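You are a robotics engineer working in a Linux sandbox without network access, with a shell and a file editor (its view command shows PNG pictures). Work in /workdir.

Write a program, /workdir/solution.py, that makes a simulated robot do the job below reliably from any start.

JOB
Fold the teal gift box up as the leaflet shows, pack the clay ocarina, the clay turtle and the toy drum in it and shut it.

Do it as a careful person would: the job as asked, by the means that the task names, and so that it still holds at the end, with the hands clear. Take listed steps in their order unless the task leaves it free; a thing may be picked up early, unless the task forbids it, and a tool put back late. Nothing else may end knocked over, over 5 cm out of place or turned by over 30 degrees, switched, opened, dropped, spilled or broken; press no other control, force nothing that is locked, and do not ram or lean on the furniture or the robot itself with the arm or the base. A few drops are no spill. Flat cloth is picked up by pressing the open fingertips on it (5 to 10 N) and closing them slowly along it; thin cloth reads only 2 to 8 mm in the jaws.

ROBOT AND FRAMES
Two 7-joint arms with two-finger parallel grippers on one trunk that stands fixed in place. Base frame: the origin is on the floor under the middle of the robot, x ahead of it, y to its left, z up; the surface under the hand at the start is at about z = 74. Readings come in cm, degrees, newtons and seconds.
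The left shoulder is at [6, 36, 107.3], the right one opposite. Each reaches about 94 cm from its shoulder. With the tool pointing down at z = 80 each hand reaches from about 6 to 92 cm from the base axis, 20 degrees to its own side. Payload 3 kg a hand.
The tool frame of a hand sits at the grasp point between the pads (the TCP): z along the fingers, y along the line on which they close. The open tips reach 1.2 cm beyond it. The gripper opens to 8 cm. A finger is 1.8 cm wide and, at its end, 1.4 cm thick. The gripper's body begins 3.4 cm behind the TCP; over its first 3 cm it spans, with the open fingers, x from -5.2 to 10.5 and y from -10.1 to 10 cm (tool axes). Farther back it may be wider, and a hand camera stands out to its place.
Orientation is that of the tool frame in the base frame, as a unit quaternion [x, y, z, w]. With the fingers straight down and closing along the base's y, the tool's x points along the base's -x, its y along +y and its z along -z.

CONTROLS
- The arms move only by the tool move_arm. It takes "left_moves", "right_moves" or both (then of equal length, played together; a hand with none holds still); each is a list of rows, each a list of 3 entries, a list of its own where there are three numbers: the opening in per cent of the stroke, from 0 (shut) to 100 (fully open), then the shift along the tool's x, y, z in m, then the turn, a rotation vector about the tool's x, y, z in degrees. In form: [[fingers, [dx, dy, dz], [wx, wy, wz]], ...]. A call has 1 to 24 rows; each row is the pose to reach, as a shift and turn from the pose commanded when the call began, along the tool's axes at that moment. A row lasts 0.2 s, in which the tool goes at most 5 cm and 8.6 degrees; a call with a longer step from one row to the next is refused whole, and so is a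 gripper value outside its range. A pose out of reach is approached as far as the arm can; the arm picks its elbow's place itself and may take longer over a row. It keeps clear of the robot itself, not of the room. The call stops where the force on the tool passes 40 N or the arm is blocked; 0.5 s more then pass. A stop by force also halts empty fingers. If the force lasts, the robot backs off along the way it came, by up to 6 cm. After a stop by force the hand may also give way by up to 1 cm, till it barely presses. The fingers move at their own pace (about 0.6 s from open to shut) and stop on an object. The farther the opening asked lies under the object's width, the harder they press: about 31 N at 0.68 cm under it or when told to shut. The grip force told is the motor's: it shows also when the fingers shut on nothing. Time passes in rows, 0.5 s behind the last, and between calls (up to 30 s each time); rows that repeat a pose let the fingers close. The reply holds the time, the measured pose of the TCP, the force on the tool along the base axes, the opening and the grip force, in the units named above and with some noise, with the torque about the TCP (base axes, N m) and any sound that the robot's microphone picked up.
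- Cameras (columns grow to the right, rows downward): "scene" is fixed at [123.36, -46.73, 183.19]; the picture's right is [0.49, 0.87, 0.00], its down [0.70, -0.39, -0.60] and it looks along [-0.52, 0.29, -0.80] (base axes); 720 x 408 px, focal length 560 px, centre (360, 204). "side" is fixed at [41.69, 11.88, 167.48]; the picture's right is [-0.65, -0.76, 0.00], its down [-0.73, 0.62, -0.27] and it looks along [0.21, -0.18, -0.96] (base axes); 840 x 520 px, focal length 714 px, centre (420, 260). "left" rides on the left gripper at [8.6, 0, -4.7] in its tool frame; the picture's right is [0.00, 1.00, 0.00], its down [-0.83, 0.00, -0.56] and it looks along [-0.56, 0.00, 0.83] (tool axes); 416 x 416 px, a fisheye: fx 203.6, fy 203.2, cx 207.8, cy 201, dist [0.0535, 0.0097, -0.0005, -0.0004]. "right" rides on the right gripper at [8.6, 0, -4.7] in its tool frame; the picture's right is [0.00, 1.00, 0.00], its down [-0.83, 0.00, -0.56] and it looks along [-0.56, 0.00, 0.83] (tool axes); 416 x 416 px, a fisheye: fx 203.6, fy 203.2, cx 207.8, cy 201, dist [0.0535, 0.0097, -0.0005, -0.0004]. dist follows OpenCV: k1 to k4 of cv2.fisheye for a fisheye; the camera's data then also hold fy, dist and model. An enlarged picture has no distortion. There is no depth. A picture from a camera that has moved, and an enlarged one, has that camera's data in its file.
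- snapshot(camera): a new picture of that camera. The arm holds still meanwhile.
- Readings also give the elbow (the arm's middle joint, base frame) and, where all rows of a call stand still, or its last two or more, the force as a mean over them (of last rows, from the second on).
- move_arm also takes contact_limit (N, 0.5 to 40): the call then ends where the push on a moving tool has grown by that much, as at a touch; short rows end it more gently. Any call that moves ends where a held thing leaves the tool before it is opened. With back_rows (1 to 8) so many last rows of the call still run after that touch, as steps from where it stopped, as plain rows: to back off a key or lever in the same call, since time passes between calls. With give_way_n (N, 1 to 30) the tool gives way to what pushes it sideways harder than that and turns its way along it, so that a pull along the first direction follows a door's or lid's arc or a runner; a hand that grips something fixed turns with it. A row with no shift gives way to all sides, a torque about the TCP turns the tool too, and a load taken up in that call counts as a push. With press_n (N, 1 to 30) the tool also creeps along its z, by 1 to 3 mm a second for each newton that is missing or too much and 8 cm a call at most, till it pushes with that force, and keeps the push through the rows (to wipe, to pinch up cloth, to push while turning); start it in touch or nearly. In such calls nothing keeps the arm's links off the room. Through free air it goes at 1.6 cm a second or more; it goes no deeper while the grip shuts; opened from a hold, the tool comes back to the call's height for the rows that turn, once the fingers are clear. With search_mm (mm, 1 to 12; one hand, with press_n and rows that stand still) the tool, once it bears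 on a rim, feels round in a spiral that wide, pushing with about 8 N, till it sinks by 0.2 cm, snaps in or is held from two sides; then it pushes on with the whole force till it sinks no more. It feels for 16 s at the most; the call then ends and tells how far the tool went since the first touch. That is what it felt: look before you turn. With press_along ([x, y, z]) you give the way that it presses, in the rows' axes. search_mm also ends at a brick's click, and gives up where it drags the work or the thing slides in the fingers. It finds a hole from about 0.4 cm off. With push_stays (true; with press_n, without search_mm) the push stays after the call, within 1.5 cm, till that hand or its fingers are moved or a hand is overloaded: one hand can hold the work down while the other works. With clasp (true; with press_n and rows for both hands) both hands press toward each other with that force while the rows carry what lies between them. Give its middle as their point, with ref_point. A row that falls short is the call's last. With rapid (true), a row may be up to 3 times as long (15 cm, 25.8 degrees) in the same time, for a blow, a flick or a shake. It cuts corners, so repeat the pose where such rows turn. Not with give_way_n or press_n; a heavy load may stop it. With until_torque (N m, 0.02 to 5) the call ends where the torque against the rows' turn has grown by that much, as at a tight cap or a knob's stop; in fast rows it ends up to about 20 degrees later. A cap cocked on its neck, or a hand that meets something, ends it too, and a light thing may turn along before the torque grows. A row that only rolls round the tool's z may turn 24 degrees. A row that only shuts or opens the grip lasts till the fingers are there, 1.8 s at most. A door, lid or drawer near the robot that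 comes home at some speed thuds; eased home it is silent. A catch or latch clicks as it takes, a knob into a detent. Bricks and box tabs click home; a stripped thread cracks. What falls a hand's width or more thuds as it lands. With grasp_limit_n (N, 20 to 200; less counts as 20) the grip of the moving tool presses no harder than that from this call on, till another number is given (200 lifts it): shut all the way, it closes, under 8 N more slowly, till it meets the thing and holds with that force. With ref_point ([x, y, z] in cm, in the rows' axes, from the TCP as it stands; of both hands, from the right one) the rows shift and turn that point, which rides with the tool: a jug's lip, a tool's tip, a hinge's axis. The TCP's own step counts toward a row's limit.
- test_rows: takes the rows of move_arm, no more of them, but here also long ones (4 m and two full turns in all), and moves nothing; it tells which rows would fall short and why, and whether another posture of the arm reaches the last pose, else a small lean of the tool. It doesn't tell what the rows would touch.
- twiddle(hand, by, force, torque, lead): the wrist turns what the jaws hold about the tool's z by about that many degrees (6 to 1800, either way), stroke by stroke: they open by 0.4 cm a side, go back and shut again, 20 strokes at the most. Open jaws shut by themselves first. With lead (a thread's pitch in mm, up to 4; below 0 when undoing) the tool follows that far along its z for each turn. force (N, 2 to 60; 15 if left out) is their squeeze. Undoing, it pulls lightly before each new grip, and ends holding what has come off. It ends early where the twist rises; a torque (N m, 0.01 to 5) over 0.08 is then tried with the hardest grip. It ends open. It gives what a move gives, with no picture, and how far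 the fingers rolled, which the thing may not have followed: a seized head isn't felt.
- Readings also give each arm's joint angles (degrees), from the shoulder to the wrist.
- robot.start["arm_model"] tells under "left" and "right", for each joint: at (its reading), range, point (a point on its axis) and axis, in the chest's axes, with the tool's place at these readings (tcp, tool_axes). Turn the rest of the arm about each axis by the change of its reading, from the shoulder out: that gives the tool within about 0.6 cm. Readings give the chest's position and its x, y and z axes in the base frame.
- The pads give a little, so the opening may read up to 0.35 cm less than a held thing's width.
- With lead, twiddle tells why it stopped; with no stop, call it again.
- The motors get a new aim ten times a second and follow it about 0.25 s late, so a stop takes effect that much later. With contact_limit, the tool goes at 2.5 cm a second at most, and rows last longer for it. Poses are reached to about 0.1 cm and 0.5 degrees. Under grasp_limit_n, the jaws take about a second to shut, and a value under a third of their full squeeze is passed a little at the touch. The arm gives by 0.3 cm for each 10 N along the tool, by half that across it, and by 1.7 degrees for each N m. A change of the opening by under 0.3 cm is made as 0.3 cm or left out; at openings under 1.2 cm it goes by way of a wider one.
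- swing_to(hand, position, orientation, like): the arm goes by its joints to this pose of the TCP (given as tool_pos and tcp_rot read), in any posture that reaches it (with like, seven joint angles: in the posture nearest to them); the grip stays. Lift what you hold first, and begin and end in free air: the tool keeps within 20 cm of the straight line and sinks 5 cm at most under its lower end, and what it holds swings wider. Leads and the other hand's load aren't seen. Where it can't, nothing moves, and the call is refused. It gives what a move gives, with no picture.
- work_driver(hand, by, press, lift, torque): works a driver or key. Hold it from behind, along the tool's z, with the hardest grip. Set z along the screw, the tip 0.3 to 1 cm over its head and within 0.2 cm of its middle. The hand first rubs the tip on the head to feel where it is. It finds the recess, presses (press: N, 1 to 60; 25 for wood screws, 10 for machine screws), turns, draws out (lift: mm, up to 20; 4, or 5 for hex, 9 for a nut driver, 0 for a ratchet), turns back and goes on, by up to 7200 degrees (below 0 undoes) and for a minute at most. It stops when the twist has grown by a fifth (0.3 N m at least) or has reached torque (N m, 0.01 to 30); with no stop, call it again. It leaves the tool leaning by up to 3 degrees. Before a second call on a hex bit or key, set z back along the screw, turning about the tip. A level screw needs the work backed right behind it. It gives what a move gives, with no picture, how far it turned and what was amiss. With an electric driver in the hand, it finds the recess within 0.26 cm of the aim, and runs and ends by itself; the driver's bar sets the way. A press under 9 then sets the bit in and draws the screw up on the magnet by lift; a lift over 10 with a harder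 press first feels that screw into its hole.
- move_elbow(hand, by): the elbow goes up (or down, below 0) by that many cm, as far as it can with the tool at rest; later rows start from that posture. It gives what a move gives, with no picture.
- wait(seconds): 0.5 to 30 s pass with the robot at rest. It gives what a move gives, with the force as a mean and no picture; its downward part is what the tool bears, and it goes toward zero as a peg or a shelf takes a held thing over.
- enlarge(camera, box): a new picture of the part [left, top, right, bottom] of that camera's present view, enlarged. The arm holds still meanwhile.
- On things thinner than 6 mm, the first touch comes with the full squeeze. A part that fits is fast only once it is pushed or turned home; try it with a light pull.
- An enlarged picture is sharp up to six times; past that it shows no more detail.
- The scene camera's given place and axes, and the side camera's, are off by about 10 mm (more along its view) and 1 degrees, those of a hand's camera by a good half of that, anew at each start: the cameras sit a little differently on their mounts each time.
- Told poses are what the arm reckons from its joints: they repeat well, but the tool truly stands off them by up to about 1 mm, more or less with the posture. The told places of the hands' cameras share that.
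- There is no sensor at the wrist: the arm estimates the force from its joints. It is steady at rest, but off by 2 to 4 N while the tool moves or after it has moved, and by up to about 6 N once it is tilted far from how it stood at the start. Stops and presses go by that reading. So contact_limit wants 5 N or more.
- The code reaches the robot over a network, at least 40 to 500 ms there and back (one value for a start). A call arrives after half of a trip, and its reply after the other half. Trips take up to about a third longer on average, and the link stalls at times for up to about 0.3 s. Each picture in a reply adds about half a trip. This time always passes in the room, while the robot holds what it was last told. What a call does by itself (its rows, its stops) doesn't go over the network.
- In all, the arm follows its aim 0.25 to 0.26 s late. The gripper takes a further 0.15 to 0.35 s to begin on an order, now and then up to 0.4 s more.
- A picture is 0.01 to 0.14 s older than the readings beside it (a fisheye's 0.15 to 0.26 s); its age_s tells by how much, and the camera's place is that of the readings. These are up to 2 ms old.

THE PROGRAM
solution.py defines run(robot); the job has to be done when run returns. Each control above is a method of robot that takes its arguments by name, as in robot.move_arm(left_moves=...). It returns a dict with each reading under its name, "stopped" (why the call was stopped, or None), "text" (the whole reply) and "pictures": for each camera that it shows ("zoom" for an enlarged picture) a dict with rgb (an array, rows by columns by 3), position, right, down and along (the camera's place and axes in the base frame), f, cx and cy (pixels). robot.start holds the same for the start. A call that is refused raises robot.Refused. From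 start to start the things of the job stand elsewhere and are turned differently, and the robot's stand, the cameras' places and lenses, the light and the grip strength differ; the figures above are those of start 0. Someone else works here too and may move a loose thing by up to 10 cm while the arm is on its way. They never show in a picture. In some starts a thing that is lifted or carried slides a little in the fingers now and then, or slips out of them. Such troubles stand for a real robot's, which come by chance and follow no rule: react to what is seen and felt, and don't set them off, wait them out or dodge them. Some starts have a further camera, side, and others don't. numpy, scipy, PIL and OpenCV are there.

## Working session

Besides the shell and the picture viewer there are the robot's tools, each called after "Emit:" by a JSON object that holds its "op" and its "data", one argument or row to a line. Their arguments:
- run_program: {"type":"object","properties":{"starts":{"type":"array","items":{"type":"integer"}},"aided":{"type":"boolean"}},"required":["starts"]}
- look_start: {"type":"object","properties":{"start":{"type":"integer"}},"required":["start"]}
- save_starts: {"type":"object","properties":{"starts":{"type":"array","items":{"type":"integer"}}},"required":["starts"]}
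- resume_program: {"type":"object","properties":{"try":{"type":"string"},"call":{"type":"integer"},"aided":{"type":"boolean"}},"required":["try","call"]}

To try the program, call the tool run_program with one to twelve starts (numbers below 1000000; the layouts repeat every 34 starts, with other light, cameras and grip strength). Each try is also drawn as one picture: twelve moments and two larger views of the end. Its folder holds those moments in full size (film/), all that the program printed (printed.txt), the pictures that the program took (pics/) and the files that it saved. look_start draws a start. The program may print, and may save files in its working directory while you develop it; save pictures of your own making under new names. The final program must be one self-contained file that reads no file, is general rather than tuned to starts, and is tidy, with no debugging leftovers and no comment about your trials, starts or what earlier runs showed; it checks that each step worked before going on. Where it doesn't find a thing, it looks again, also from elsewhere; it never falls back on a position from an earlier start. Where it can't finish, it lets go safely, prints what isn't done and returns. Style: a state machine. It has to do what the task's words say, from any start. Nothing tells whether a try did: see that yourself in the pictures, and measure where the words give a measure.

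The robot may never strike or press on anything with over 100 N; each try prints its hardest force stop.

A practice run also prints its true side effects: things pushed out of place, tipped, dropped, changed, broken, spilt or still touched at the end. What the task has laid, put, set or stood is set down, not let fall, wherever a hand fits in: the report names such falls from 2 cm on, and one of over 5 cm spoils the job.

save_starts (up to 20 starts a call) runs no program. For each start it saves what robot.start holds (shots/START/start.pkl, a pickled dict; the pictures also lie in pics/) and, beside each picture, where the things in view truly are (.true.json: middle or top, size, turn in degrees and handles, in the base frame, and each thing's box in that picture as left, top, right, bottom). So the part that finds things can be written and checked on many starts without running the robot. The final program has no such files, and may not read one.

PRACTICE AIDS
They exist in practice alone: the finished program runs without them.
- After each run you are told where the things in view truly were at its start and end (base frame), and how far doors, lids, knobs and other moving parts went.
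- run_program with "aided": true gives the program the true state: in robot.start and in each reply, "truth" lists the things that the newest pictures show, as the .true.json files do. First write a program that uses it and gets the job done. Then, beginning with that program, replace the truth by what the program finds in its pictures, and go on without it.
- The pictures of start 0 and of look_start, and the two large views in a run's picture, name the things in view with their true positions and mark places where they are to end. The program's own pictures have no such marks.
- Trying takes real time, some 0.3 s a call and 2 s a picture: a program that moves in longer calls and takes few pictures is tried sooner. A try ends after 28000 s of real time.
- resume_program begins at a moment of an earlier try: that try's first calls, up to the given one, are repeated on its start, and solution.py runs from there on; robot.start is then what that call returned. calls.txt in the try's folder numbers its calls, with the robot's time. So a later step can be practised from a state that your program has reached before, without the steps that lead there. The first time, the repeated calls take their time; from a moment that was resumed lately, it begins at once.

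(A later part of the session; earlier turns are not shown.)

```bash
cd /workdir; cat src/g_job.py
```

```text
# ---------------------------------------------------------------- the job

WIDE, CLOSE = [53, 46, 363, 356], [128, 116, 288, 276]      # parts of a hand camera's picture
SIDES = ['left side', 'right side']
BACK_EARS = ['left back ear', 'right back ear']
EARS = BACK_EARS + ['left front ear', 'right front ear']
FRONT = ['front wall', 'wall top', 'inner wall']
TRAY = dict.fromkeys(SIDES + EARS + FRONT, 90)
TOP = ['back wall', 'lid', 'flap', 'left wing', 'right wing']
OVERVIEWS = [{'left': ((62, 15, 30), 180, -34), 'right': ((59, -15, 30), 180, -34)},
             {'left': ((64, 8, 29), 0, 0), 'right': ((67, -24, 29), 0, 0)},
             {'left': ((70, 12, 30), 90, -10), 'right': ((70, -18, 30), 270, 10)}]


class Job:
    """The state machine. Each state acts, looks at the result and names the state that follows."""

    def __init__(self, robot):
        self.robot = robot
        self.arms = Arms(robot)
        self.folder = Folder(self.arms)
        self.mounts = {hand: np.zeros(6) for hand in HANDS}
        self.box = self.desk = None
        self.toys = {}
        self.loose = []         # creases that may have moved since the last look
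        self.expected = {}      # where the step under way should leave them

    # -- looking

    def view(self, hand, part=WIDE):
        picture = self.robot.enlarge(camera=hand, box=part)['pictures']['zoom']
        view = View(hand, picture, self.arms.measured(hand).axes)
        view.mount(self.mounts[hand])
        return view

    def rise(self):
        """Takes both hands up and a little apart, clear of the box."""
        arms = self.arms
        low = TABLE + 16 - min(arms.tips(hand)[2] for hand in HANDS)
        if low > 1:
            heights = {hand: np.clip(TABLE + 30 - arms.tips(hand)[2], 0, low) for hand in HANDS}
            arms.move({hand: [within_reach(hand, arms.shifted(hand, height * vec(0, 0.25 * SIDE[hand], 1)))]
                       for hand, height in heights.items()})

    def views_from(self, poses):
        self.rise()
        self.arms.move({hand: [within_reach(hand, pose)] * 3 for hand, pose in poses.items()})
        self.arms.set_elbows(ELBOWS_UP)
        return [self.view(hand) for hand in HANDS]

    def overview(self, index):
        return self.views_from({hand: Frame(0, 0).pose(*spot, opening=8) for hand, spot in OVERVIEWS[index].items()})

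    def views_of_box(self):
        span = self.box.local(self.box.refolded(self.expected).edges())[:, 1]
        return self.views_from({hand: self.box.pose((15 * SIDE[hand], (span.min() + span.max()) / 2, 28),
                                                    outward(hand), opening=8) for hand in HANDS})

    def match(self, views):
        """The box that explains these views best, starting from what was last seen and what was expected."""
        def doubt(box):
            """A shut box looks much the same from every side, so a large turn has to be plain to see."""
            return misfit(views, box) + abs((box.stand[2] - self.box.stand[2] + 180) % 360 - 180) / 1000

        guesses = [self.box.refolded(self.expected), self.box][:2 if self.expected else 1]
        best = min((fit_box(views, guess, self.loose) for guess in guesses), key=doubt)
        if misfit(views, best) > 0.06:
            found = [fit_box(views, box, self.loose) for guess in guesses for box in search_box(views, guess.folds)]
            best = min([best, *found], key=doubt)
        return best

    def look(self):
        """Finds the box and the toys anew. A box that has moved far is looked at again from its new place."""
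        for attempt in range(4):
            views = self.views_of_box() if attempt != 2 else self.overview(0)
            found = self.match(views)
            good = misfit(views, found) < 0.2
            moved = np.linalg.norm((found.origin - self.box.origin))
            if good:
                self.move_box(found)
                self.expected = {}
                self.see_toys(views)
                if moved < 5 and attempt != 2:
                    return
        raise Failed('the box is not to be made out')

    def move_box(self, box):
        """Notes where the box is now, and with it the toys that are packed."""
        old, new = Frame(*self.box.stand), Frame(*box.stand)
        for name in KINDS.keys() - self.unpacked():
            place, heading = self.toys[name]
            self.toys[name] = Toy(new.world(old.local(place)), heading + box.stand[2] - self.box.stand[2])
        self.box = box

    def see_toys(self, views):
        """Notes where the toys are; one that these views don't show keeps its place."""
        seen = {name: find_toy(views, kind, self.desk, self.box) for name, kind in KINDS.items()}
        self.toys.update({name: toy for name, toy in seen.items() if toy})
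        return [name for name, toy in seen.items() if toy]

    def folded(self, names, least):
        return all(self.box.folds[name] > least for name in names)

    # -- states

    def survey(self):
        """Finds the flat blank, and by it the true mounts of the cameras; then the table and the toys."""
        self.arms.move({hand: [over(self.arms.aim[hand], 33)] for hand in HANDS})     # clear of the leaflet's top
        views = self.overview(0)
        found = search_box(views, {})
        if not found:
            found = search_box(self.overview(2), {})
        if not found:
            raise Failed('the blank is not in sight')
        self.box = min(found, key=lambda box: misfit(views, box))
        views += self.views_of_box() + self.overview(1)
        box, mounts = calibrate(views, self.box)
        if max(np.median(np.abs(view.gaps(box, view.skyline(box)))) for view in views) > 0.8:
            raise Failed('the views of the blank disagree')
        self.box, self.mounts, self.desk = box, mounts, Desk(views, box)
        self.see_toys(views)
        return 'place'

    def site(self, phase, always=False):
        """Slides the box if the phase can't well be done where it stands. Tells whether it did."""
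        loose_toys = {name: toy for name, toy in self.toys.items() if name in self.unpacked()}
        siting = Siting(self.box, phase, self.desk, loose_toys)
        trouble = siting.trouble(self.box.stand, phase) + lack(6, abs(self.box.stand[2] - siting.yaw))
        if trouble < 1.2 and not always:
            return False
        goal = siting.best()
        if np.abs(goal - self.box.stand).max() < 1.5 or not always and siting.trouble(goal, phase) > trouble - 0.8:
            return False
        self.folder.slide(self.box, goal)
        self.move_box(Box(*goal, self.box.folds))
        self.look()
        return True

    def place(self):
        return 'place' if self.site('tray', always=True) and self.site('tray') else 'sides'

    def sides(self):
        self.loose = SIDES
        hands = [hand for hand in ('right', 'left') if not self.folded([hand + ' side'], 73)]
        if not hands:
            return 'ears'
        if not self.site('tray'):
            self.expected = {hands[0] + ' side': 82}
            self.folder.fold_side(self.box, hands[0])
            self.look()
        return 'sides'

    def ears(self):
        self.loose = SIDES + EARS
        if not self.folded(SIDES, 62):
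            self.expected = dict.fromkeys(SIDES, 76)
            self.folder.square_sides(self.box)
            self.look()
            return 'ears'
        for hand in ('right', 'left'):
            ends = {end: hand + name for end, name in ((1, ' back ear'), (-1, ' front ear'))
                    if not self.folded([hand + name], 72)}
            if ends:
                if not self.site('tray'):
                    self.expected = dict.fromkeys(ends.values(), 84)
                    self.folder.fold_ears(self.box, hand, ends)
                    self.look()
                return 'ears'
        return 'front wall'

    def front_wall(self):
        self.loose = SIDES + FRONT
        folds = self.box.folds
        if folds['front wall'] > 22:
            return 'inner wall'
        if self.site('tray'):
            return 'front wall'
        if folds['wall top'] + folds['inner wall'] < 30:
            self.expected = {'wall top': 32, 'inner wall': 13}
            self.folder.curl_front(self.box)
        else:
            self.expected = {'front wall': 40}
            self.folder.raise_front(self.box)
        self.look()
        return 'front wall'

    def inner_wall(self):
        self.loose = SIDES + FRONT + BACK_EARS
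        if self.folded(['front wall'], 80):
            return 'tabs'
        if not self.folded(BACK_EARS, 72):
            return 'ears'
        if not self.site('tray'):
            self.expected, self.arms.clicks = TRAY, 0
            self.folder.tuck_front(self.box)
            self.look()
        return 'inner wall'

    def tabs(self):
        """The wall may stand wedged though its tabs are not in their slots: only their click tells."""
        if not self.folded(['front wall'], 80):
            return 'inner wall'
        if self.arms.clicks:
            self.box = self.box.refolded(TRAY)
            return 'back wall'
        self.expected = {'front wall': 52, 'wall top': 54, 'inner wall': 55}
        self.folder.reseat_tabs(self.box)
        self.look()
        return 'tabs'

    def back_wall(self):
        self.loose = TOP
        if self.folded(['back wall'], 12) and self.folded(['flap'], 36):
            return 'wings'
        if self.site('lid'):
            return 'back wall'
        if not self.folded(['flap'], 22):
            self.expected = {'flap': 50}
            self.folder.bend_flap(self.box)
        else:
            self.expected = {'back wall': 23, 'lid': 8, 'flap': 46}
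            self.folder.raise_back(self.box)
        self.look()
        return 'back wall'

    def wings(self):
        hands = [hand for hand in HANDS if not self.folded([hand + ' wing'], 89)]
        if not hands:
            if self.box.lid_slope() < 12:
                self.expected = {'back wall': 27, 'lid': 0}
                self.folder.level_tray(self.box)
                self.look()
            return 'pack'
        if not self.site('lid'):
            self.expected = {hands[0] + ' wing': 93}
            self.folder.fold_wing(self.box, hands[0])
            self.look()
        return 'wings'

    def unpacked(self):
        return [name for name in KINDS if name not in self.toys or not stowed(name, self.toys[name], self.box, 0.4)]

    def pack(self):
        if not self.unpacked():
            return 'shut'
        name = self.unpacked()[0]
        if name not in self.toys:
            if not any(name in self.see_toys(self.overview(index)) for index in range(len(OVERVIEWS))):
                raise Failed('the %s is not in sight' % name)
        else:
            self.lay_in(name, *self.pick_up(name))
            self.look()
        return 'pack'

    def surroundings(self, name, spare=0.0):
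        """The other toys, and points of all that is in the way. The tray's rim counts as lower by spare."""
        others, edges = {other: toy for other, toy in self.toys.items() if other != name}, self.box.edges()
        edges[:, 2] -= spare * (edges[:, 2] < TABLE + WALL + 0.5)
        return others, np.vstack([self.desk.obstacles, edges, toy_points(others)])

    def pick_up(self, name):
        """Goes to the toy, takes a last close look at it and grips it. Gives the hand and where it is to go."""
        arms = self.arms
        others, points = self.surroundings(name)
        slots = {hand: slot(name, hand, self.box, others, points) for hand in HANDS}
        ways = grasps(name, self.toys[name], self.surroundings(name, spare=1.5)[1])     # the palm may come down on it
        hand = min(ways, key=lambda hand: ways[hand][0] + slots[hand][0])
        pose = ways[hand][1]
        if stretch(hand, pose) > FULL_REACH + 1:
            raise Failed('the %s is out of reach' % name)
        self.folder.stand_aside(OTHER[hand])
        above = pose._replace(place=pose.place - 9 * pose.axes[:, 2])
        arms.go(hand, over(above, 20), lifted(above, 3))
        if hand in ELBOW_IN:
            arms.set_elbows(ELBOW_IN)
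        arms.go(hand, above, above, above)
        planned = self.toys.pop(name)
        toy = find_toy([self.view(hand, CLOSE)], KINDS[name], self.desk, self.box)
        if toy:
            self.toys[name] = toy
        if not toy or np.linalg.norm(toy.place - planned.place) > 1.5:
            raise Failed('the %s is not where it was seen' % name)
        pose = pose._replace(place=pose.place + toy.place - planned.place)
        arms.go(hand, pose._replace(place=pose.place - 2.8 * pose.axes[:, 2]), step=2.5)
        if arms.touch(hand, pose, step=0.5) and arms.aim[hand].place[2] > pose.place[2] + 0.7:
            raise Failed('the fingers met something beside the %s' % name)
        width = arms.grip(hand, arms.aim[hand], 22)
        if width < 2.5:
            raise Failed('the %s was missed' % name)
        if width > 2 * KINDS[name].sizes[1] + 1.3:
            arms.touch(hand, arms.shifted(hand, vec(0, -4, 0.2)), step=0.5)
            raise Failed('the %s was held by its ends only, and has been drawn clear for a better grip' % name)
        return hand, slots[hand][1]

    def lay_in(self, name, hand, goal):
        arms, width = self.arms, self.arms.opening(hand)
        _, points = self.surroundings(name)
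        start = arms.aim[hand]
        slant = start.axes[2, 0]    # a toy that was taken at a slant hangs lower, and rolls back as it lands
        goal, hang = Pose(goal.place + 2.4 * slant * goal.axes[:, 0], goal.axes, 0.0), 3 * abs(slant)
        for height in np.arange(7.5, 18, 1.5) + hang:
            way = [over(start, height), over(goal, height)]
            if all(clearance(pose._replace(opening=width), points, KINDS[name].radius) > 1
                   for pose in arms.between(hand, *way)):
                break
        del self.toys[name]
        for poses, step in ((way, 2.5), ([lifted(goal, 1.5 + hang)], 1.5)):
            arms.go(hand, *poses, step=step, turn=7)
            if not arms.holds_toy(hand):
                raise Failed('the %s has slipped out' % name)
        arms.touch(hand, lifted(goal, -0.6), step=0.25)
        arms.go(hand, *[arms.aim[hand]._replace(opening=min(8.0, arms.opening(hand) + 0.9))] * 4)
        arms.go(hand, arms.raised(hand, 6), step=1.5)

    def shut(self):
        """The lid springs back to well under 160 degrees unless its flap is in."""
        slope = self.box.lid_slope()
        if slope > 178:
            return 'done'
        if slope < 110 and self.site('shut'):
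            return 'shut'
        if slope < 160:
            self.expected = {'back wall': 65, 'lid': 22}    # where a lid that is let go on its way comes to rest
            self.folder.swing_lid(self.box)
            views, ajar = [self.view(roles(self.box)[0])], self.box.refolded(AJAR)
            if misfit(views, ajar) > misfit(views, ajar.refolded({'back wall': 25, 'lid': 0})):
                raise Failed('the lid did not follow the finger')
            self.box = ajar
            self.folder.tuck_flap(self.box)
        self.expected = {'back wall': 88, 'lid': 93, 'flap': 90}
        self.folder.press_lid(self.box)
        self.look()
        return 'shut'

    # -- running

    def let_go(self):
        """After a mishap: sets down what is carried, frees the hands that grip and then lifts both clear."""
        arms = self.arms

        def free(hand):
            if arms.holds_toy(hand):
                arms.touch(hand, over(arms.aim[hand], GRASP_LEVEL), step=0.5)
            if arms.grips(hand):
                arms.go(hand, *[arms.raised(hand, 0, min(8.0, arms.opening(hand) + 1))] * 3)
            arms.go(hand, arms.raised(hand, 3), step=1)

        for action in (*[partial(free, hand) for hand in sorted(HANDS, key=arms.grips, reverse=True)],
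                       self.rise, arms.unwind):
            for _ in range(2):
                try:
                    action()
                    break
                except (Failed, self.robot.Refused) as error:
                    print('While letting go:', error)

    def run(self, state='survey'):
        visits = Counter()
        while state != 'done':
            visits[state] += 1
            if visits[state] > VISITS[state]:
                self.let_go()
                print('Not done:', ', '.join(list(VISITS)[list(VISITS).index(state):]))
                return
            try:
                if self.arms.upset and self.desk:
                    self.look()
                self.arms.upset = False
                state = getattr(self, state.replace(' ', '_'))()
            except (Failed, self.robot.Refused) as error:
                print('Trouble with %s: %s' % (state, error))
                self.let_go()
                self.arms.upset = True
        print('The box is folded, packed and shut.')


VISITS = {'survey': 4, 'place': 4, 'sides': 9, 'ears': 8, 'front wall': 8, 'inner wall': 8, 'tabs': 6, 'back wall': 9,
          'wings': 7, 'pack': 14, 'shut': 9}


def run(robot):
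    Job(robot).run()
```

```bash
cd /workdir; cat src/f_steps.py
```

```text
# ---------------------------------------------------------------- folding

AJAR = {'back wall': 89, 'lid': 54, 'flap': 57}
TUCKS = (112, 120, 128)     # how far the flap is bent in to pass the front wall: farther each time it catches


def lifted(pose, by):
    return pose._replace(place=pose.place + vec(0, 0, by))


def over(pose, height):
    """That pose with the fingertips at this height over the table."""
    return lifted(pose, TABLE + height - pose.place[2] - TIP * pose.axes[2, 2])


class Crease:
    """One spot on a crease, with a panel of that length lying flat beyond it."""

    def __init__(self, box, way, at, length, beside):
        self.box, self.way, self.at, self.length, self.beside = box, way, at, length, vec(*beside)

    def point(self, out, z):
        return vec(*self.beside + (self.at + out) * unit(self.way), z)

    def on_panel(self, angle, radius):
        """How far out and up the panel's outer face is at that fold and radius."""
        return radius * unit(angle) + SKIN * vec(sind(angle), 1 - cosd(angle))

    def finger_back(self, out, z, head, tilt=0.0, lean=0.0):
        """The back of the shut fingers faces the crease; the hand tilts away from it."""
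        sense = sind(self.way - head)
        return self.box.pose(self.point(out, z), head, lean, sense * tilt, aside=-sense * FINGER)

    def finger_side(self, out, z, lean, ahead=HALF_WIDTH):
        """The side of the shut fingers faces the crease; the camera faces away from it."""
        return self.box.pose(self.point(out, z), self.way, lean, ahead=-ahead)


class Lid:
    """Poses of the open hand that shuts the lid, for given folds of back wall, lid and flap."""

    def __init__(self, box, hand):
        self.box, self.hand, self.side = box, hand, SIDE[hand]

    @staticmethod
    def on_lid(back, lid, inset):
        return vec(END_AT, SKIN) + WALL * unit(back) + (LID - inset) * unit(back + lid) + SKIN * unit(back + lid - 90)

    @staticmethod
    def on_flap(back, lid, flap, out):
        return (vec(END_AT, SKIN) + WALL * unit(back) + LID * unit(back + lid)
                + out * unit(back + lid + flap) + SKIN * unit(back + lid + flap - 90))

    def pose(self, point, tilt, opening, aside):
        return self.box.pose((3 * self.side, *point), outward(self.hand), 8, self.side * tilt, opening,
                             aside=self.side * aside)

    def pushing(self, back, lid, flap, tilt, opening):
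        """The leading finger is on the flap."""
        pad = back + lid + flap > 180 - tilt
        point = self.on_flap(back, lid, flap, 3.4 - FINGER * pad)
        return self.pose(point, tilt, opening, -opening / 2 - FINGER * (not pad))

    def tucking(self, back, lid, flap, inset, hover):
        """One pad is on the flap, the other on or over the lid."""
        point = self.on_flap(back, lid, flap, 2.2)
        span = point - self.on_lid(back, lid, inset) - hover * unit(back + lid - 90)
        opening = np.linalg.norm(span)
        return self.pose(point, np.degrees(np.arctan2(span[1], -span[0])), opening, -opening / 2)

    def closing(self, back, lid, tilt, opening):
        """The trailing finger is on the lid."""
        return self.pose(self.on_lid(back, lid, 2.6), tilt, opening, opening / 2)


def through(shape, *keys):
    """The poses of that shape on the way from each of these sets of numbers to the next."""
    way = []
    for a, b in zip(vec(*keys), vec(*keys[1:])):
        count = int(max(abs(sum(b[:2] - a[:2])) / 2.5, abs(b[2] - a[2]) / 5)) + 1
        way += [shape(*a + (b - a) * share) for share in steps(0, 1, 1 / count)]
    return way


class Folder:
    """The hand movements that fold the box. Each takes the box as it was last seen."""

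    def __init__(self, arms):
        self.arms = arms

    def hold(self, hand, pose, force):
        """Comes down on the card and keeps it pressed to the table."""
        self.arms.go(hand, lifted(pose, 0.6))
        self.arms.touch(hand, lifted(pose, -0.9))
        self.arms.press(hand, force, stay=True)
        if abs(self.arms.measured(hand).place[2] - pose.place[2]) > 0.9:
            raise Failed('the %s hand found nothing to hold down' % hand)

    def take_wall(self, hand, pose, force=30):
        if not 0.12 < self.arms.grip(hand, pose, force) < 0.7:
            raise Failed('the %s hand did not get hold of the card' % hand)

    def lift_edge(self, hand, crease, head, force, top=48):
        """Feels for a flat panel's edge, bites into it with that force and raises it: it then stays off the table."""
        def finger(out, z=0.0, tilt=0.0):
            return crease.finger_back(out, level + z, head, tilt)

        def push():
            return (arms.force(hand) - free) @ out

        arms, edge, level = self.arms, crease.length, 0.0
        out = crease.box.axes @ vec(*unit(crease.way), 0)
        arms.go(hand, over(finger(edge + 0.9), arms.tips(hand)[2] - TABLE), finger(edge + 1.1, 1.5))
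        if arms.touch(hand, finger(edge + 0.9, 0.3), step=0.25):
            raise Failed('something lies in the way of the %s hand' % hand)
        if arms.touch(hand, finger(edge + 0.9, -0.25), step=0.06):
            level = np.clip(arms.tips(hand)[2] - TABLE + 0.02, -0.08, 0.08)
        arms.go(hand, finger(edge + 0.8))
        free = arms.force(hand)
        for _ in range(6):
            arms.touch(hand, finger(edge - 1.2), step=0.15)
            felt, bite = edge + (arms.measured(hand).place - finger(edge).place) @ out, 0.28
            arms.go(hand, finger(felt - bite))
            if push() > 3.3:
                break
        else:
            raise Failed('the %s hand did not feel the edge' % hand)
        while push() < force and bite < 0.6:
            bite += 0.12
            arms.go(hand, finger(felt - bite))
        crease.at += felt - edge
        arms.go(hand, *[finger(*crease.on_panel(a, edge - bite), np.interp(a, (10, 50), (0, 15))) for a in steps(0, top, 3)])
        arms.go(hand, finger(edge + 1, 2.15, 10), step=1)

    def push_over(self, hand, crease, finger, top, force=0):
        """Gets under a raised panel and folds it to that angle, or till it resists with that force.

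        finger(out, z, angle) gives the poses.
        """
        def at(angle):
            radius = crease.length - np.interp(angle, (15, 50, 90, 130), (0.25, 0.8, 1.2, 1.0))
            return finger(*crease.on_panel(angle, radius) - (0, np.interp(angle, (15, 50, 75), (0.6, 0.4, 0))), angle)

        easy = top - 25 if force else top
        self.arms.go(hand, finger(crease.length + 1, 2.2, 15), finger(crease.length + 0.8, 0.5, 15), at(15))
        self.arms.go(hand, *map(at, steps(15, easy, 5.5)))
        if force:
            self.arms.go(hand, *map(at, steps(easy, top, 1.8)), contact_limit=force)
        self.arms.go(hand, *map(at, steps(easy, 0.45 * top, 10)))

    def drag(self, box, goal):
        """Moves the flat blank to a new stand under the fingertips, which slip by about a fifth of the way."""
        arms = self.arms
        stands = [Box(*box.stand + share * (goal - box.stand)) for share in np.linspace(-0.12, 1.12, 5)]
        ways = {hand: [stand.pose((10.2 * SIDE[hand], 0, 0.45), outward(hand), 8, 0, 6) for stand in stands]
                for hand in HANDS}
        if max(stretch(hand, pose) for hand in HANDS for pose in ways[hand]) > REACH + 1.5:
            way = [stand.pose((0, 0, 0.45), outward('right'), 8, 0, 6) for stand in stands]
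            ways = {'right': way}
            self.stand_aside('left')
        arms.move({hand: [over(way[0], 12), lifted(way[0], 0.6)] for hand, way in ways.items()})
        arms.move({hand: [lifted(way[0], -0.9)] for hand, way in ways.items()}, step=0.3, contact_limit=5)
        arms.move({hand: [arms.aim[hand]] * 5 for hand in ways}, press_n=9)
        arms.move({hand: [lifted(pose, arms.aim[hand].place[2] - pose.place[2]) for pose in way[1:]]
                   for hand, way in ways.items()}, step=0.6, turn=2, press_n=9)
        arms.move({hand: [arms.raised(hand, 3)] for hand in ways}, step=1)

    def slide(self, box, goal):
        """Moves the box to a new stand by a side wall, if one is up."""
        arms = self.arms

        def way(hand):
            slant = 90 - box.folds[hand + ' side']
            stands = [Frame(*box.stand + share * (goal - box.stand), box.mirror) for share in np.linspace(0, 1, 13)]
            return [stand.pose((SIDE[hand] * (SIDE_AT + 3 * sind(slant)), 0, 3.1), 90, 0, -SIDE[hand] * slant)
                    for stand in stands]

        hands = [hand for hand in HANDS
                 if box.folds[hand + ' side'] > 55 and all(within_wrist(hand, pose) for pose in way(hand))]
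        if not hands:
            self.drag(box, goal)
            return
        hand = min(hands, key=lambda hand: max(stretch(hand, pose) for pose in way(hand)))
        start, *rest = way(hand)
        self.stand_aside(OTHER[hand])
        arms.go(hand, over(start, 16)._replace(opening=3.5), start._replace(opening=3.5))
        self.take_wall(hand, start)
        arms.go(hand, *rest, step=0.8, turn=3)
        arms.go(hand, *[rest[-1]._replace(opening=3.0)] * 2)

    def stand_aside(self, hand):
        self.arms.go(hand, Frame(0, 0).pose((48, 36 * SIDE[hand], 35), 180 - 90 * SIDE[hand], opening=8))

    def fold_side(self, box, hand):
        """Folds a side far past upright, since it springs back, while the other hand holds the base."""
        other, crease = OTHER[hand], Crease(box, outward(hand), SIDE_AT, WALL, (0, 0))
        holding = box.pose((3.8 * SIDE[other], 0, 0.45), outward(other), 10, 0, 4)
        flat = box.folds[hand + ' side'] < 14
        ready = crease.finger_back(WALL + 2, 12, 90) if flat else crease.finger_side(WALL + 1, 12, 9)
        self.arms.move({hand: [ready], other: [over(holding, 12)]})
        self.hold(other, holding, 24)
        if flat:
            self.lift_edge(hand, crease, 90, 8, 52)
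        self.push_over(hand, crease, lambda out, z, _: crease.finger_side(out, z, 9), 162, 27)
        self.arms.go(hand, self.arms.raised(hand, 4))

    def square_sides(self, box):
        """Pushes sides that have sunk upright again, from both hands at once."""
        creases = {hand: Crease(box, outward(hand), SIDE_AT, WALL, (0, 2)) for hand in HANDS}

        def way(*points, **options):
            self.arms.move({hand: [crease.finger_side(out, z, 10) for out, z in points]
                            for hand, crease in creases.items()}, **options)

        way((6, 13), (6, 1.5))
        way((3.5, 1.5), (0.9, 3.6), step=0.5)
        way((-0.3, 3.8), step=0.15, contact_limit=10)
        way((1.5, 3.8), (2, 13), step=1.5)

    def fold_ears(self, box, hand, ends):
        """One open hand sweeps a side's ears in, its inner finger backing the wall; the other holds the far side."""
        arms, s, other = self.arms, SIDE[hand], OTHER[hand]

        def holding(slant, opening=0.0):
            return box.pose((-s * (SIDE_AT + 2.6 * sind(slant)), 0, SKIN + 2.6 * cosd(slant)), 90, 0, s * slant, opening)

        def spanning(end, inner, outer):
            inner, outer = vec(*inner) * (s, end), vec(*outer) * (s, end)
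            head = np.degrees(np.arctan2(*(outer - inner)[::-1] * end)) - 90 * s
            return box.pose((*(inner + outer) / 2, 2.6), head, 8 * cosd(outward(hand) - head),
                            8 * sind(outward(hand) - head), np.linalg.norm(outer - inner) - 1.3)

        arms.move({hand: [box.pose((14 * s, 0, 13), outward(hand), 12, 0, 6.5)], other: [over(holding(8, 5), 12)]})
        arms.go(other, holding(8, 5))
        self.take_wall(other, holding(8))
        arms.go(other, lifted(holding(20), -0.1), turn=4)
        for end in ends:
            way = [spanning(end, *fingers) for fingers in (
                ((5.9, 3), (12.2, 9.3)), ((6.65, 3), (9.3, 10.3)), ((6.65, 2.5), (7, 10.6)), ((6.65, 2), (5, 10)),
                ((6.4, 0.5), (4.4, 8.2)), ((6, -2), (4.4, 5.6)), ((6, -3.5), (5.2, 4.2)), ((6, -4.5), (6, 3.4)))]
            arms.go(hand, lifted(way[0], 6), way[0])
            arms.go(hand, *way[1:], way[-1], step=0.9, turn=4)
            arms.go(hand, *way[-2:2:-1], lifted(way[3], 6), step=1.5)
        arms.go(hand, box.pose((15 * s, 0, 14), outward(hand), 12, 0, 6.5))
        arms.go(other, holding(8), *[holding(8, 4)] * 3, turn=4)

    def hold_lid_flat(self, box, hand):
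        pose = flat_lid_holder(box, hand)
        self.arms.go(hand, over(pose, 14))
        self.hold(hand, pose, 22)

    def curl_front(self, box):
        """Stands the inner wall up, to have a handle for the front wall."""
        hand, other = roles(box)
        head, crease = outward(hand), Crease(box, 270, 12.45, INNER_EDGE - 12.45, (0, 0))

        def at(angle):
            """The finger rises with the edge: a downward drag would fold the inner wall before the wall top."""
            out, z = crease.on_panel(angle, crease.length)
            lag = np.interp(angle, (10, 25, 60, 100), (0.8, 0.6, 0.2, 0.6))
            return crease.finger_back(out, z - lag, head, np.interp(angle, (10, 45, 100), (10, 17, 15)))

        self.hold_lid_flat(box, other)
        self.arms.go(hand, crease.finger_back(crease.length + 1, 14, head))
        if box.folds['wall top'] + box.folds['inner wall'] < 14:
            self.lift_edge(hand, crease, head, 4.5, 52)
        self.arms.go(hand, *[crease.finger_back(crease.length + 0.8, z, head, 10) for z in (2.2, 0.3)], at(10))
        self.arms.go(hand, *map(at, steps(10, 100, 4)))
        self.arms.go(hand, *map(at, steps(100, 45, 10)))

    def raise_front(self, box):
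        """Grips the inner wall and carries the front wall up by it."""
        arms, (hand, other) = self.arms, roles(box)

        def pose(y, z, opening, tilt=0.0):
            return box.pose((0, y, z), outward(hand), 4, SIDE[hand] * tilt, opening)

        def carried(angle):
            tilt = np.interp(angle, (0, 30, 90), (0, 10, 15))
            y = -END_AT - WALL * cosd(angle) + np.interp(angle, (0, 20, 70, 90), (-0.33, 0, 0.18, 0))
            return pose(y + 2.25 * sind(tilt), SKIN + WALL * sind(angle) + 2.25 * cosd(tilt), 0, tilt)

        self.hold_lid_flat(box, other)
        arms.go(hand, pose(-13.9, 14, 8), pose(-13.9, 2.2, 8))
        arms.go(hand, *[pose(-12.6 - opening / 6, 2.4 - opening / 40, opening) for opening in steps(8, 1, 0.5)])
        self.take_wall(hand, carried(0))
        arms.go(hand, *map(carried, steps(0, 87, 3)))
        arms.go(hand, *[pose(-7 - opening / 2, 7.6, opening) for opening in steps(0, 8, 1)], pose(-11, 14, 8))

    def hold_ears(self, box, hand):
        """Draws both back ears in and down: that holds the tray, with its sides upright and all ears low."""
        arms = self.arms
        pose = box.pose((0, 6.85, 5), 90, 32, 0, 8)
        arms.go(hand, over(pose, 14), over(pose, 6.7))
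        arms.touch(hand, over(pose, 4.5))
        arms.press(hand, 14, [arms.raised(hand, 0, opening) for opening in np.repeat((7.3, 6.6, 5.8, 5), 4)])
        arms.press(hand, 16, stay=True)
        if arms.tips(hand)[2] < TABLE + 4.3:
            raise Failed('the %s hand slipped off the ears' % hand)

    def tuck_front(self, box):
        """Sweeps the inner wall over the ears and down into the tray, and fastens it there."""
        arms, (hand, other) = self.arms, roles(box)
        s = SIDE[hand]

        def leading(y, z, opening=4.6, tilt=0.0):
            """The back of the finger that faces the lid is there; the hand tilts toward the front."""
            return box.pose((3 * s, y, z), outward(hand), 2, -s * tilt, opening, aside=s * (opening / 2 + FINGER))

        if box.folds['wall top'] + box.folds['inner wall'] < 70:
            keys = (-14.5, 7.3), (-11, 7.6), (-9, 8), (-6, 7.9), (-3.5, 7), (-3, 5.8)
        else:
            keys = (-6, 7.2, 8, 25), (1, 7.6, 8, 25), (-2, 6.2, 4.8, 15)
        arms.go(hand, lifted(leading(*keys[0]), 7))
        self.hold_ears(box, other)
        arms.go(hand, leading(*keys[0]))
        arms.go(hand, *[leading(*key) for key in keys[1:]], step=0.6, turn=3)
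        if not arms.go(hand, leading(-2.8, 4.5, 4.2), leading(-3.1, 1.25, 4.2), step=0.3, contact_limit=28):
            self.seat_tabs(box)
        arms.go(hand, *[arms.aim[hand]._replace(opening=4.6)] * 3, leading(-3.3, 8), leading(-9, 12))
        arms.go(other, arms.raised(other, 3), step=1)

    def straddling(self, box, opening, tilt=0.0):
        hand = roles(box)[0]
        return box.pose((3 * SIDE[hand], -6.83, 1.25), outward(hand), 2, SIDE[hand] * tilt, opening)

    def seat_tabs(self, box):
        """Pinches the inner wall to the front wall, rocking it over the base, and presses its tabs home by the palm."""
        arms, hand = self.arms, roles(box)[0]
        arms.go(hand, *[self.straddling(box, opening) for opening in np.repeat((3.4, 2.6, 1.8), 3)], grasp_limit_n=40)
        for _ in range(6):
            width = arms.grip(hand, self.straddling(box, 0), 40)
            if width <= 1.1:
                break
            arms.go(hand, *[self.straddling(box, 0, tilt) for tilt in (3, 6, 6, 3, 0, -3, -3, 0, 0)], grasp_limit_n=40)
        if 0.7 < width <= 1.1:
            lightly = self.straddling(box, width - 0.2)
            arms.go(hand, *[lightly] * 6)
            arms.touch(hand, lifted(lightly, -1), step=0.15)
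            arms.press(hand, 20, [arms.aim[hand]] * 6)
            arms.press(hand, 16, [arms.raised(hand, 0, 2.0)] * 6)

    def reseat_tabs(self, box):
        hand, astride = roles(box)[0], self.straddling(box, 4.2)
        self.arms.go(hand, over(astride, 14), over(astride, 6))
        self.arms.go(hand, astride, step=0.5, contact_limit=10)
        self.seat_tabs(box)
        self.arms.go(hand, *[self.arms.raised(hand, 0, 4.2)] * 3, over(astride, 12))

    def lid_holder(self, box, hand, spot, angle, clear=0.0):
        """The pose that holds the lid at that spot (U, Y and the hand's lean) while it slopes by that angle."""
        s, (u, y, lean) = SIDE[hand], spot
        point = vec(END_AT, 0.3 + HALF_WIDTH * sind(lean)) + (y - END_AT) * unit(angle) + clear * unit(angle + 90)
        return box.pose((u * s, *point), outward(hand), lean, -s * min(angle, box.lid_slope(), 30), 4)

    def hold_lid(self, box, hand, spot):
        """Presses the lid, which may slope up, flat to the table."""
        way = [self.lid_holder(box, hand, spot, angle) for angle in steps(box.lid_slope() + 12, 5, 4)]
        self.arms.set_elbows(ELBOWS_OUT)
        self.arms.go(hand, over(way[0], 18), *way)
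        self.arms.make_room(hand)
        self.hold(hand, self.lid_holder(box, hand, spot, 0, 0.15), 24)

    def release_lid(self, box, hand, spot):
        top = box.lid_slope() + 8
        self.arms.go(hand, *[self.lid_holder(box, hand, spot, angle) for angle in steps(0, top, 3)],
                     self.lid_holder(box, hand, spot, top, 8))

    def hold_tray(self, box, hand):
        pose = tray_holder(box, hand)
        self.arms.go(hand, over(pose, 16))
        self.hold(hand, pose, 15)

    def level_tray(self, box):
        """Brings the tray down when the box has tipped back onto its lid."""
        hand = roles(box)[0]
        pose = tray_holder(box, hand, 1)
        self.arms.go(hand, over(pose, 16))
        self.arms.touch(hand, lifted(pose, 0.8), step=0.5)

    def bend_flap(self, box):
        """Folds the flap just past upright: it has to stay springy to hold the lid shut."""
        (other, hand), spot = roles(box), (5.2, 17, 18)
        head, crease = outward(hand), Crease(box, 90, FLAP_AT - 0.1, FLAP, (4.4 * SIDE[hand], 0))
        ready = crease.finger_back(FLAP + 1.5, 4, head, 0, 3)
        beside = ready._replace(place=ready.place + 9 * SIDE[hand] * box.axes[:, 0])
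        self.hold_lid(box, other, spot)
        self.arms.go(hand, over(beside, 14), beside, ready)
        if box.folds['flap'] < 14:
            self.lift_edge(hand, crease, head, 8)
        self.push_over(hand, crease, lambda out, z, angle: crease.finger_back(
            out, z, head, np.interp(angle, (15, 50, 100), (8, 15, 10)), np.interp(angle, (30, 90), (0, 8))), 100)
        self.arms.go(hand, ready, beside, over(beside, 14))
        self.release_lid(box, other, spot)

    def push_ears(self, box, hand):
        """Pushes both back ears in once more: one that stands out a little would wedge the back wall."""
        def pose(y, z=2.8):
            return box.pose((0, y, z), 90, 25, 0, 6)

        self.arms.go(hand, pose(12, 16), pose(12))
        self.arms.go(hand, pose(5.4), step=0.8)
        self.arms.go(hand, pose(9), pose(12, 12), step=2)

    def raise_back(self, box):
        """Carries the back wall upright by the flap, lets the lid sink back and folds the flap over again."""
        arms, (other, hand) = self.arms, roles(box)
        s, pinch = SIDE[hand], 1.5
        back, lid = (box.folds['back wall'], box.folds['lid']) if box.lid_slope() > 5 else (0.0, 0.0)

        def carried(angle, bend, tilt, opening=0.0):
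            point = vec(END_AT, SKIN) + WALL * unit(angle) + (LID - 0.05) * unit(angle + bend) + pinch * unit(90 + tilt)
            return box.pose((3 * s, *point + opening / 8 * unit(tilt)), outward(hand), 10, -s * tilt, opening)

        def closing(opening):
            """The pads rise with the edge of the slanting flap, which would stick to them and be shoved."""
            return lifted(carried(back, lid, first, opening), -min(1.0, opening ** 2 / 18))

        first = min(back + lid, 20)
        self.hold_tray(box, other)
        if back < 10:
            self.push_ears(box, hand)
        arms.go(hand, over(closing(8), 20), *map(closing, steps(8.5, 1, 0.5)))
        self.take_wall(hand, carried(back, lid, first))
        pinch += arms.measured(hand).place[2] - carried(back, lid, first).place[2]
        arms.go(hand, *[carried(angle, np.clip(0.3 * angle, lid, 6), np.interp(angle, (back, 50), (first, 14)))
                        for angle in steps(back, 92, 2)], leeway=4)     # the hands come very close at the top
        arms.go(hand, *[carried(angle, 0, np.interp(angle, (22, 70), (31, 14))) for angle in steps(92, 22, 3)])
        arms.go(hand, *[carried(22 + opening, 0, 31 - 1.5 * opening, opening) for opening in steps(0, 7, 1)])
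        arms.go(hand, arms.raised(hand, 7))

    def fold_wing(self, box, hand):
        """Folds this hand's wing right over, so that it then stays upright."""
        crease, spot = Crease(box, outward(hand), WING_AT, WING, (0, 20.2)), (4.7, 19.6, 7)
        self.hold_lid(box, OTHER[hand], spot)
        self.arms.go(hand, crease.finger_side(WING + 4.5, 14, 9), crease.finger_side(WING + 2.5, 4, 9))
        self.arms.make_room(hand)
        if box.folds[hand + ' wing'] < 14:
            self.arms.go(hand, crease.finger_back(WING + 2.2, 4, 90))
            self.lift_edge(hand, crease, 90, 8)
        self.push_over(hand, crease, lambda out, z, _: crease.finger_side(out, z, 9), 175, 14)
        self.arms.go(hand, self.arms.raised(hand, 4), box.pose((18 * SIDE[hand], 14, 16), outward(hand)))
        self.release_lid(box, OTHER[hand], spot)

    def swing_lid(self, box):
        """Swings the lid over by its flap, till it is ajar. The other hand ends where its camera sees that."""
        arms, (other, hand) = self.arms, roles(box)
        pushing = Lid(box, hand).pushing
        back, lid, flap = box.folds['back wall'], box.folds['lid'], np.clip(box.folds['flap'], 38, 56)
        first, upright, ajar = (back, lid, flap, 10, 2), (88, 30, 61, 10, 3.6), (*AJAR.values(), -16, 3.6)
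        if back + lid >= 110:
            arms.go(hand, lifted(pushing(*ajar), 12))
            arms.go(hand, pushing(*ajar), step=0.6)
        else:
            behind = pushing(*first)._replace(place=pushing(*first).place + 1.5 * box.axes[:, 1])
            keys = [key for key in ((48, 16, 60, 15, 3), (70, 22, 62, 15, 3.6)) if sum(key[:2]) > back + lid + 18]
            self.hold_tray(box, other)
            arms.go(hand, *[lifted(behind, 8)] * 3)
            arms.go(hand, behind, pushing(*first))
            arms.go(hand, *through(pushing, first, (back + 6, lid + 5, flap + 8, 12, 2), *keys, upright))
            arms.go(other, arms.raised(other, 1), box.pose((18.7 * SIDE[other], -6, 9), 270, 20, 0, 8))
            if arms.go(hand, *through(pushing, upright, ajar), contact_limit=13):
                raise Failed('a wing caught on a side wall')
        arms.go(other, box.pose((26 * SIDE[other], 2, 14), outward(other), opening=8))

    def tuck_flap(self, box):
        """Bends the flap in, with the other hand behind the box as a stop, and starts it down inside the front wall."""
        arms, (other, hand) = self.arms, roles(box)
        lid, s, square = Lid(box, hand), SIDE[other], (89, 58, 85, 1.8, 0.4)

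        def backstop(y, z, u=0.0, lean=33):
            return box.pose((s * u, y, z), 90, lean, 0, 8)

        arms.go(other, backstop(14, 12, 22, 10), backstop(12.5, 6), backstop(10, 4))
        arms.go(other, backstop(8.05, 4), step=0.4)
        arms.go(hand, *through(lid.tucking, (89, 54, 57, 0.8, 0.8), (89, 56, 70, 1.2, 0.7), square))
        for flap in TUCKS:
            poised = (89, 68, flap, 2.6, 0)
            arms.go(hand, *through(lid.tucking, square, (89, 60, flap, 2.4, 0.2), poised))
            jammed = arms.go(hand, *through(lid.tucking, poised, (89, 77, flap, 2.6, 0)), contact_limit=14)
            if not jammed:
                arms.go(hand, *through(lid.closing, (89, 77, -35, 3.1), (89, 78, -12, 4), (89, 80, 5, 4.6)))
                break
        arms.go(other, backstop(11, 4.2), backstop(14, 14, 20, 10))
        if jammed:
            raise Failed('the flap caught on the front wall')

    def press_lid(self, box):
        """Pushes the lid level with the rim, and no deeper."""
        arms, hand = self.arms, roles(box)[1]
        way = through(Lid(box, hand).closing, (89, 80, 5, 4.6), (88.5, 86, 5, 4.6), (88.5, 92.5, 4, 4.6))
        if box.lid_slope() >= 160:
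            arms.go(hand, lifted(way[0], 10), lifted(way[0], 2.5))
        arms.go(hand, *way, step=0.2)
        arms.go(hand, arms.raised(hand, 1.5), step=0.4)
```

```bash
cd /workdir; grep -v '^ *File\|^ *[~^]' runs/113_start157/log.txt | head -80 | cut -c1-260
```

```text
STATE wings call 224 t483
  225 t484 swing right [3.8, -6.0, 17.8, 131.3, 1.9, 54.3, -68.8] [-15.9, -7.2, 37.1, 131.2, 5.0, 54.5, -71.1] 
  226 t488 hold_lid/send  R(-4.74 19.53 1.52|-0 -0 2|4.0) box -0.0 0.4 t21 rfe=90 iw=91
  227 t490 swing right elbow [8.2, 26.7, 25.0, 142.9, -9.9, 13.4, -48.3] [-11.1, 33.5, 39.3, 140.5, -40.7, 18.6, -26.1]  
  228 t491 hold/send  R(-4.78 19.54 1.15|1 0 1|4.0) box -0.0 0.5 t24 
  229 t492 touch/send*  R(-4.77 19.53 0.38|0 1 2|4.0) box -0.0 0.7 t27  q [-11.4, -1.9, 37.8, 126.3, 1.4, 55.3, -65.3] [-1.1, 32.0, 28.8, 141.1, -49.4, 11.3, -16.9]
  230 t494 press/send  R(-4.77 19.52 0.33|-4 2 24|4.0) box -0.0 0.7 t27 
  231 t497 fold_wing/send  L(14.87 20.23 3.91|2 2 2|0.0) box -0.0 0.7 t27  q [4.7, 17.9, 25.2, 153.4, 3.7, 6.4, -66.1] [-0.6, 32.0, 28.5, 140.9, -49.6, 11.4, -16.6]
  232 t498 swing left elbow [4.7, 17.9, 25.2, 153.4, 3.7, 6.4, -66.1] [-23.2, 26.0, 42.9, 150.0, -47.4, 12.0, -28.2]  
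  233 t502 fold_wing/send  L(15.00 20.22 4.00|2 -0 0|0.0) box -0.0 0.7 t27  q [5.1, 17.8, 22.9, 149.9, -26.8, 15.3, 52.2] [-0.6, 32.0, 28.5, 141.0, -49.5, 11.4, -16.6]
  234 t503 lift_edge/send  L(13.90 20.30 1.55|2 2 1|0.0) box -0.0 0.7 t27 
  235 t505 touch/send  L(13.61 20.14 0.27|2 0 1|0.0) box -0.0 0.7 t27  q [13.2, 25.3, 15.0, 145.9, -33.5, 11.5, 58.9] [-0.6, 32.0, 28.5, 141.0, -49.5, 11.4, -16.6]
  236 t507 touch/send*  L(13.59 20.17 0.02|1 1 2|0.0) box -0.0 0.7 t27  q [13.7, 25.7, 14.5, 145.7, -33.9, 11.1, 59.2] [-0.6, 32.0, 28.5, 140.9, -49.5, 11.4, -16.6]
  237 t508 lift_edge/send  L(13.47 20.24 0.02|1 1 1|0.0) box -0.0 0.7 t27 
  238 t509 touch/send*  L(13.16 20.22 0.04|1 1 1|0.0) box -0.0 0.7 t27  q [14.1, 25.8, 14.6, 145.5, -33.7, 11.3, 59.6] [-0.6, 32.0, 28.5, 140.9, -49.5, 11.3, -16.6]
  239 t510 lift_edge/send  L(12.90 20.18 0.00|2 -0 0|0.0) box -0.0 0.7 t27 
  240 t511 touch/send*  L(12.79 20.13 0.04|3 -1 1|0.0) box -0.0 0.7 t27  q [14.5, 26.0, 14.8, 145.0, -33.4, 11.7, 59.7] [-0.6, 32.0, 28.5, 140.9, -49.5, 11.3, -16.6]
  241 t512 lift_edge/send  L(12.75 20.13 0.04|9 -3 2|0.0) box -0.0 0.7 t27 
  242 t516 lift_edge/send  L(11.46 20.18 2.79|9 2 2|0.0) box -0.0 0.7 t27 lw=45
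  243 t517 lift_edge/send  L(13.79 20.28 1.93|1 1 0|0.0) box -0.0 0.7 t27 lw=18
  244 t520 push_over/send  L(12.04 20.21 0.33|2 2 1|0.0) box -0.0 0.7 t27 
  245 t526 push_over/send  L(5.57 20.11 2.11|3 -1 3|0.0) box -0.0 0.7 t27 lw=142
  246 t527 push_over/send  L(5.42 20.10 1.93|4 -1 3|0.0) box -0.0 0.7 t27 lw=146
  247 t530 push_over/send  L(4.86 20.11 0.65|2 -1 5|0.0) box -0.0 0.7 t27 lw=171
  248 t532 push_over/send  L(8.87 20.16 3.11|0 1 2|0.0) box -0.0 0.7 t27 lw=92
  249 t535 fold_wing/send  L(17.92 13.81 16.07|1 1 2|0.0) box -0.0 0.7 t27  q [-61.2, 17.2, 85.1, 143.0, -28.0, 38.7, -44.7] [-0.6, 32.0, 28.5, 140.9, -49.5, 11.3, -16.7]
  250 t538 release_lid/send  R(-4.71 12.76 13.39|0 -0 2|4.0) 
     resync right 0.73 0.0
  251 t539 rise/send  L(18.53 13.83 18.62|1 0 1|0.0) R(-5.36 12.74 16.00|1 -2 3|4.0) 
  252 t542 views_from/send  L(14.99 8.75 28.01|1 -1 0|8.0) R(-14.96 8.80 27.96|-0 -2 1|8.0) 
  253 t545 swing left [-66.9, 18.4, 97.3, 125.9, -21.7, 58.6, -48.3] [6.3, -2.2, 20.2, 127.0, 1.0, 55.1, -65.1] 
  254 t549 swing right [-82.4, 20.0, 107.8, 130.5, -22.3, 58.3, -50.5] [18.6, -6.1, 3.4, 131.7, 0.2, 54.1, -67.4] 
LOOK 256 (61.0 -2.5 89.1) mis 0.031 cpu 0.3 err -0.04 -0.11 0.1 bw=25/26 l=2/-0 f=47/46 lw=95/92 rw=0/1
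TOYS oca(14.9 -16.2)e0.1 tur(17.3 -5.1)e0.5 dru(14.2 15.1)e0.1
STATE wings call 256 t549
  257 t551 swing left [6.3, -2.2, 20.3, 127.0, 0.9, 55.1, -65.0] [-13.5, -2.7, 39.9, 126.9, 2.0, 55.2, -65.8] 
  258 t553 swing right [18.6, -6.1, 3.5, 131.7, 0.2, 54.2, -67.3] [-14.1, -7.4, 35.6, 131.6, 5.1, 54.5, -71.0] 
  259 t557 hold_lid/send  L(4.63 19.49 1.55|1 0 1|4.0) box -0.0 0.4 t20 
  260 t558 swing left elbow [11.1, 29.8, 26.2, 137.6, -14.2, 15.8, -42.9] [-5.9, 36.4, 39.5, 135.4, -40.8, 20.9, -23.9]  
  261 t559 hold/send  L(4.68 19.61 1.25|1 0 1|4.0) box -0.0 0.5 t23 
  262 t561 touch/send*  L(4.62 19.53 0.38|1 0 0|4.0) box -0.0 0.7 t26  q [1.6, 35.3, 31.6, 135.8, -50.1, 15.0, -14.2] [-14.0, -7.5, 35.5, 131.6, 5.2, 54.5, -71.0]
  263 t562 press/send  L(4.61 19.53 0.33|5 2 24|4.0) box -0.0 0.7 t26 
  264 t565 fold_wing/send  R(-14.90 20.14 3.89|1 -1 1|0.0) box -0.0 0.7 t26  q [2.0, 35.3, 31.3, 135.7, -50.3, 15.0, -13.9] [1.2, 15.4, 25.9, 157.7, 14.9, 4.5, -77.9]
  265 t567 swing right elbow [1.2, 15.4, 25.9, 157.7, 14.9, 4.5, -77.9] [-31.5, 24.2, 44.1, 154.0, -51.7, 10.1, -28.2]  
  266 t570 fold_wing/send  R(-14.90 20.18 4.07|1 1 2|0.0) box -0.0 0.7 t26  q [2.0, 35.3, 31.3, 135.7, -50.3, 15.0, -13.9] [-3.2, 15.5, 25.2, 154.4, -30.6, 13.1, 52.2]
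  267 t572 lift_edge/send  R(-13.87 20.13 1.57|1 -1 2|0.0) box -0.0 0.7 t26 
  268 t574 touch/send  R(-13.65 20.24 0.31|-1 -1 1|0.0) box -0.0 0.7 t26  q [2.0, 35.3, 31.3, 135.7, -50.2, 15.0, -13.9] [5.7, 23.6, 15.7, 150.1, -42.2, 9.4, 62.9]
  269 t576 touch/send*  R(-13.61 20.29 -0.01|-0 -1 2|0.0) box -0.0 0.7 t26  q [2.0, 35.3, 31.3, 135.7, -50.3, 15.0, -13.9] [6.6, 24.2, 14.8, 149.8, -42.8, 8.9, 63.5]
  270 t577 lift_edge/send  R(-13.53 20.16 -0.01|0 0 2|0.0) box -0.0 0.7 t26 
FULL "time_s: 578.7\nleft_tool_pos: [41.53, 2.61, 75.61]\nleft_tcp_rot: [0.71, 0.702, -0.041, 0.042]\nleft_contact_force: [-3.0, 2.5, 7.1]\nleft_torque: [-0.15, 0.06, -0.01]\nleft_opening: 3.98\nleft_grasp_force: 0.5\nleft_joint angles: [1.9, 35.2, 31.5, 135.8
  271 t579 touch/send*  R(-12.95 20.16 -0.03|-0 -2 1|1.0) box 0.3 0.6 t26  q [1.9, 35.2, 31.5, 135.8, -50.0, 15.2, -14.1] [7.0, 24.4, 15.3, 149.2, -42.2, 9.5, 63.7] stopped in row 6 (right hand): the force on the tool passed its limit at 40 N (the readings are
## Trouble with wings: stopped in row 6 (right hand): the force on the tool passed its limit at 40 N (the readings are from after the stop); the commanded pose is now the measured one
  272 t580 free/send  L(4.60 19.56 3.28|2 0 1|4.0) box 0.2 0.1 t16 
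  273 t581 free/send  R(-12.90 20.14 2.99|-1 -1 2|0.0) box 0.2 0.1 t15 
  274 t582 rise/send  L(7.80 19.61 16.32|0 0 1|4.0) R(-16.20 20.04 15.92|0 -1 1|0.0) 
  275 t586 views_from/send  L(14.93 8.92 28.12|1 0 0|8.0) R(-15.03 8.85 27.92|0 -1 1|8.0) 
Traceback (most recent call last):
<run_path>.Failed: stopped in row 6 (right hand): the force on the tool passed its limit at 40 N (the readings are from after the stop); the commanded pose is now the measured one

During handling of the above exception, another exception occurred:

Traceback (most recent call last):
```

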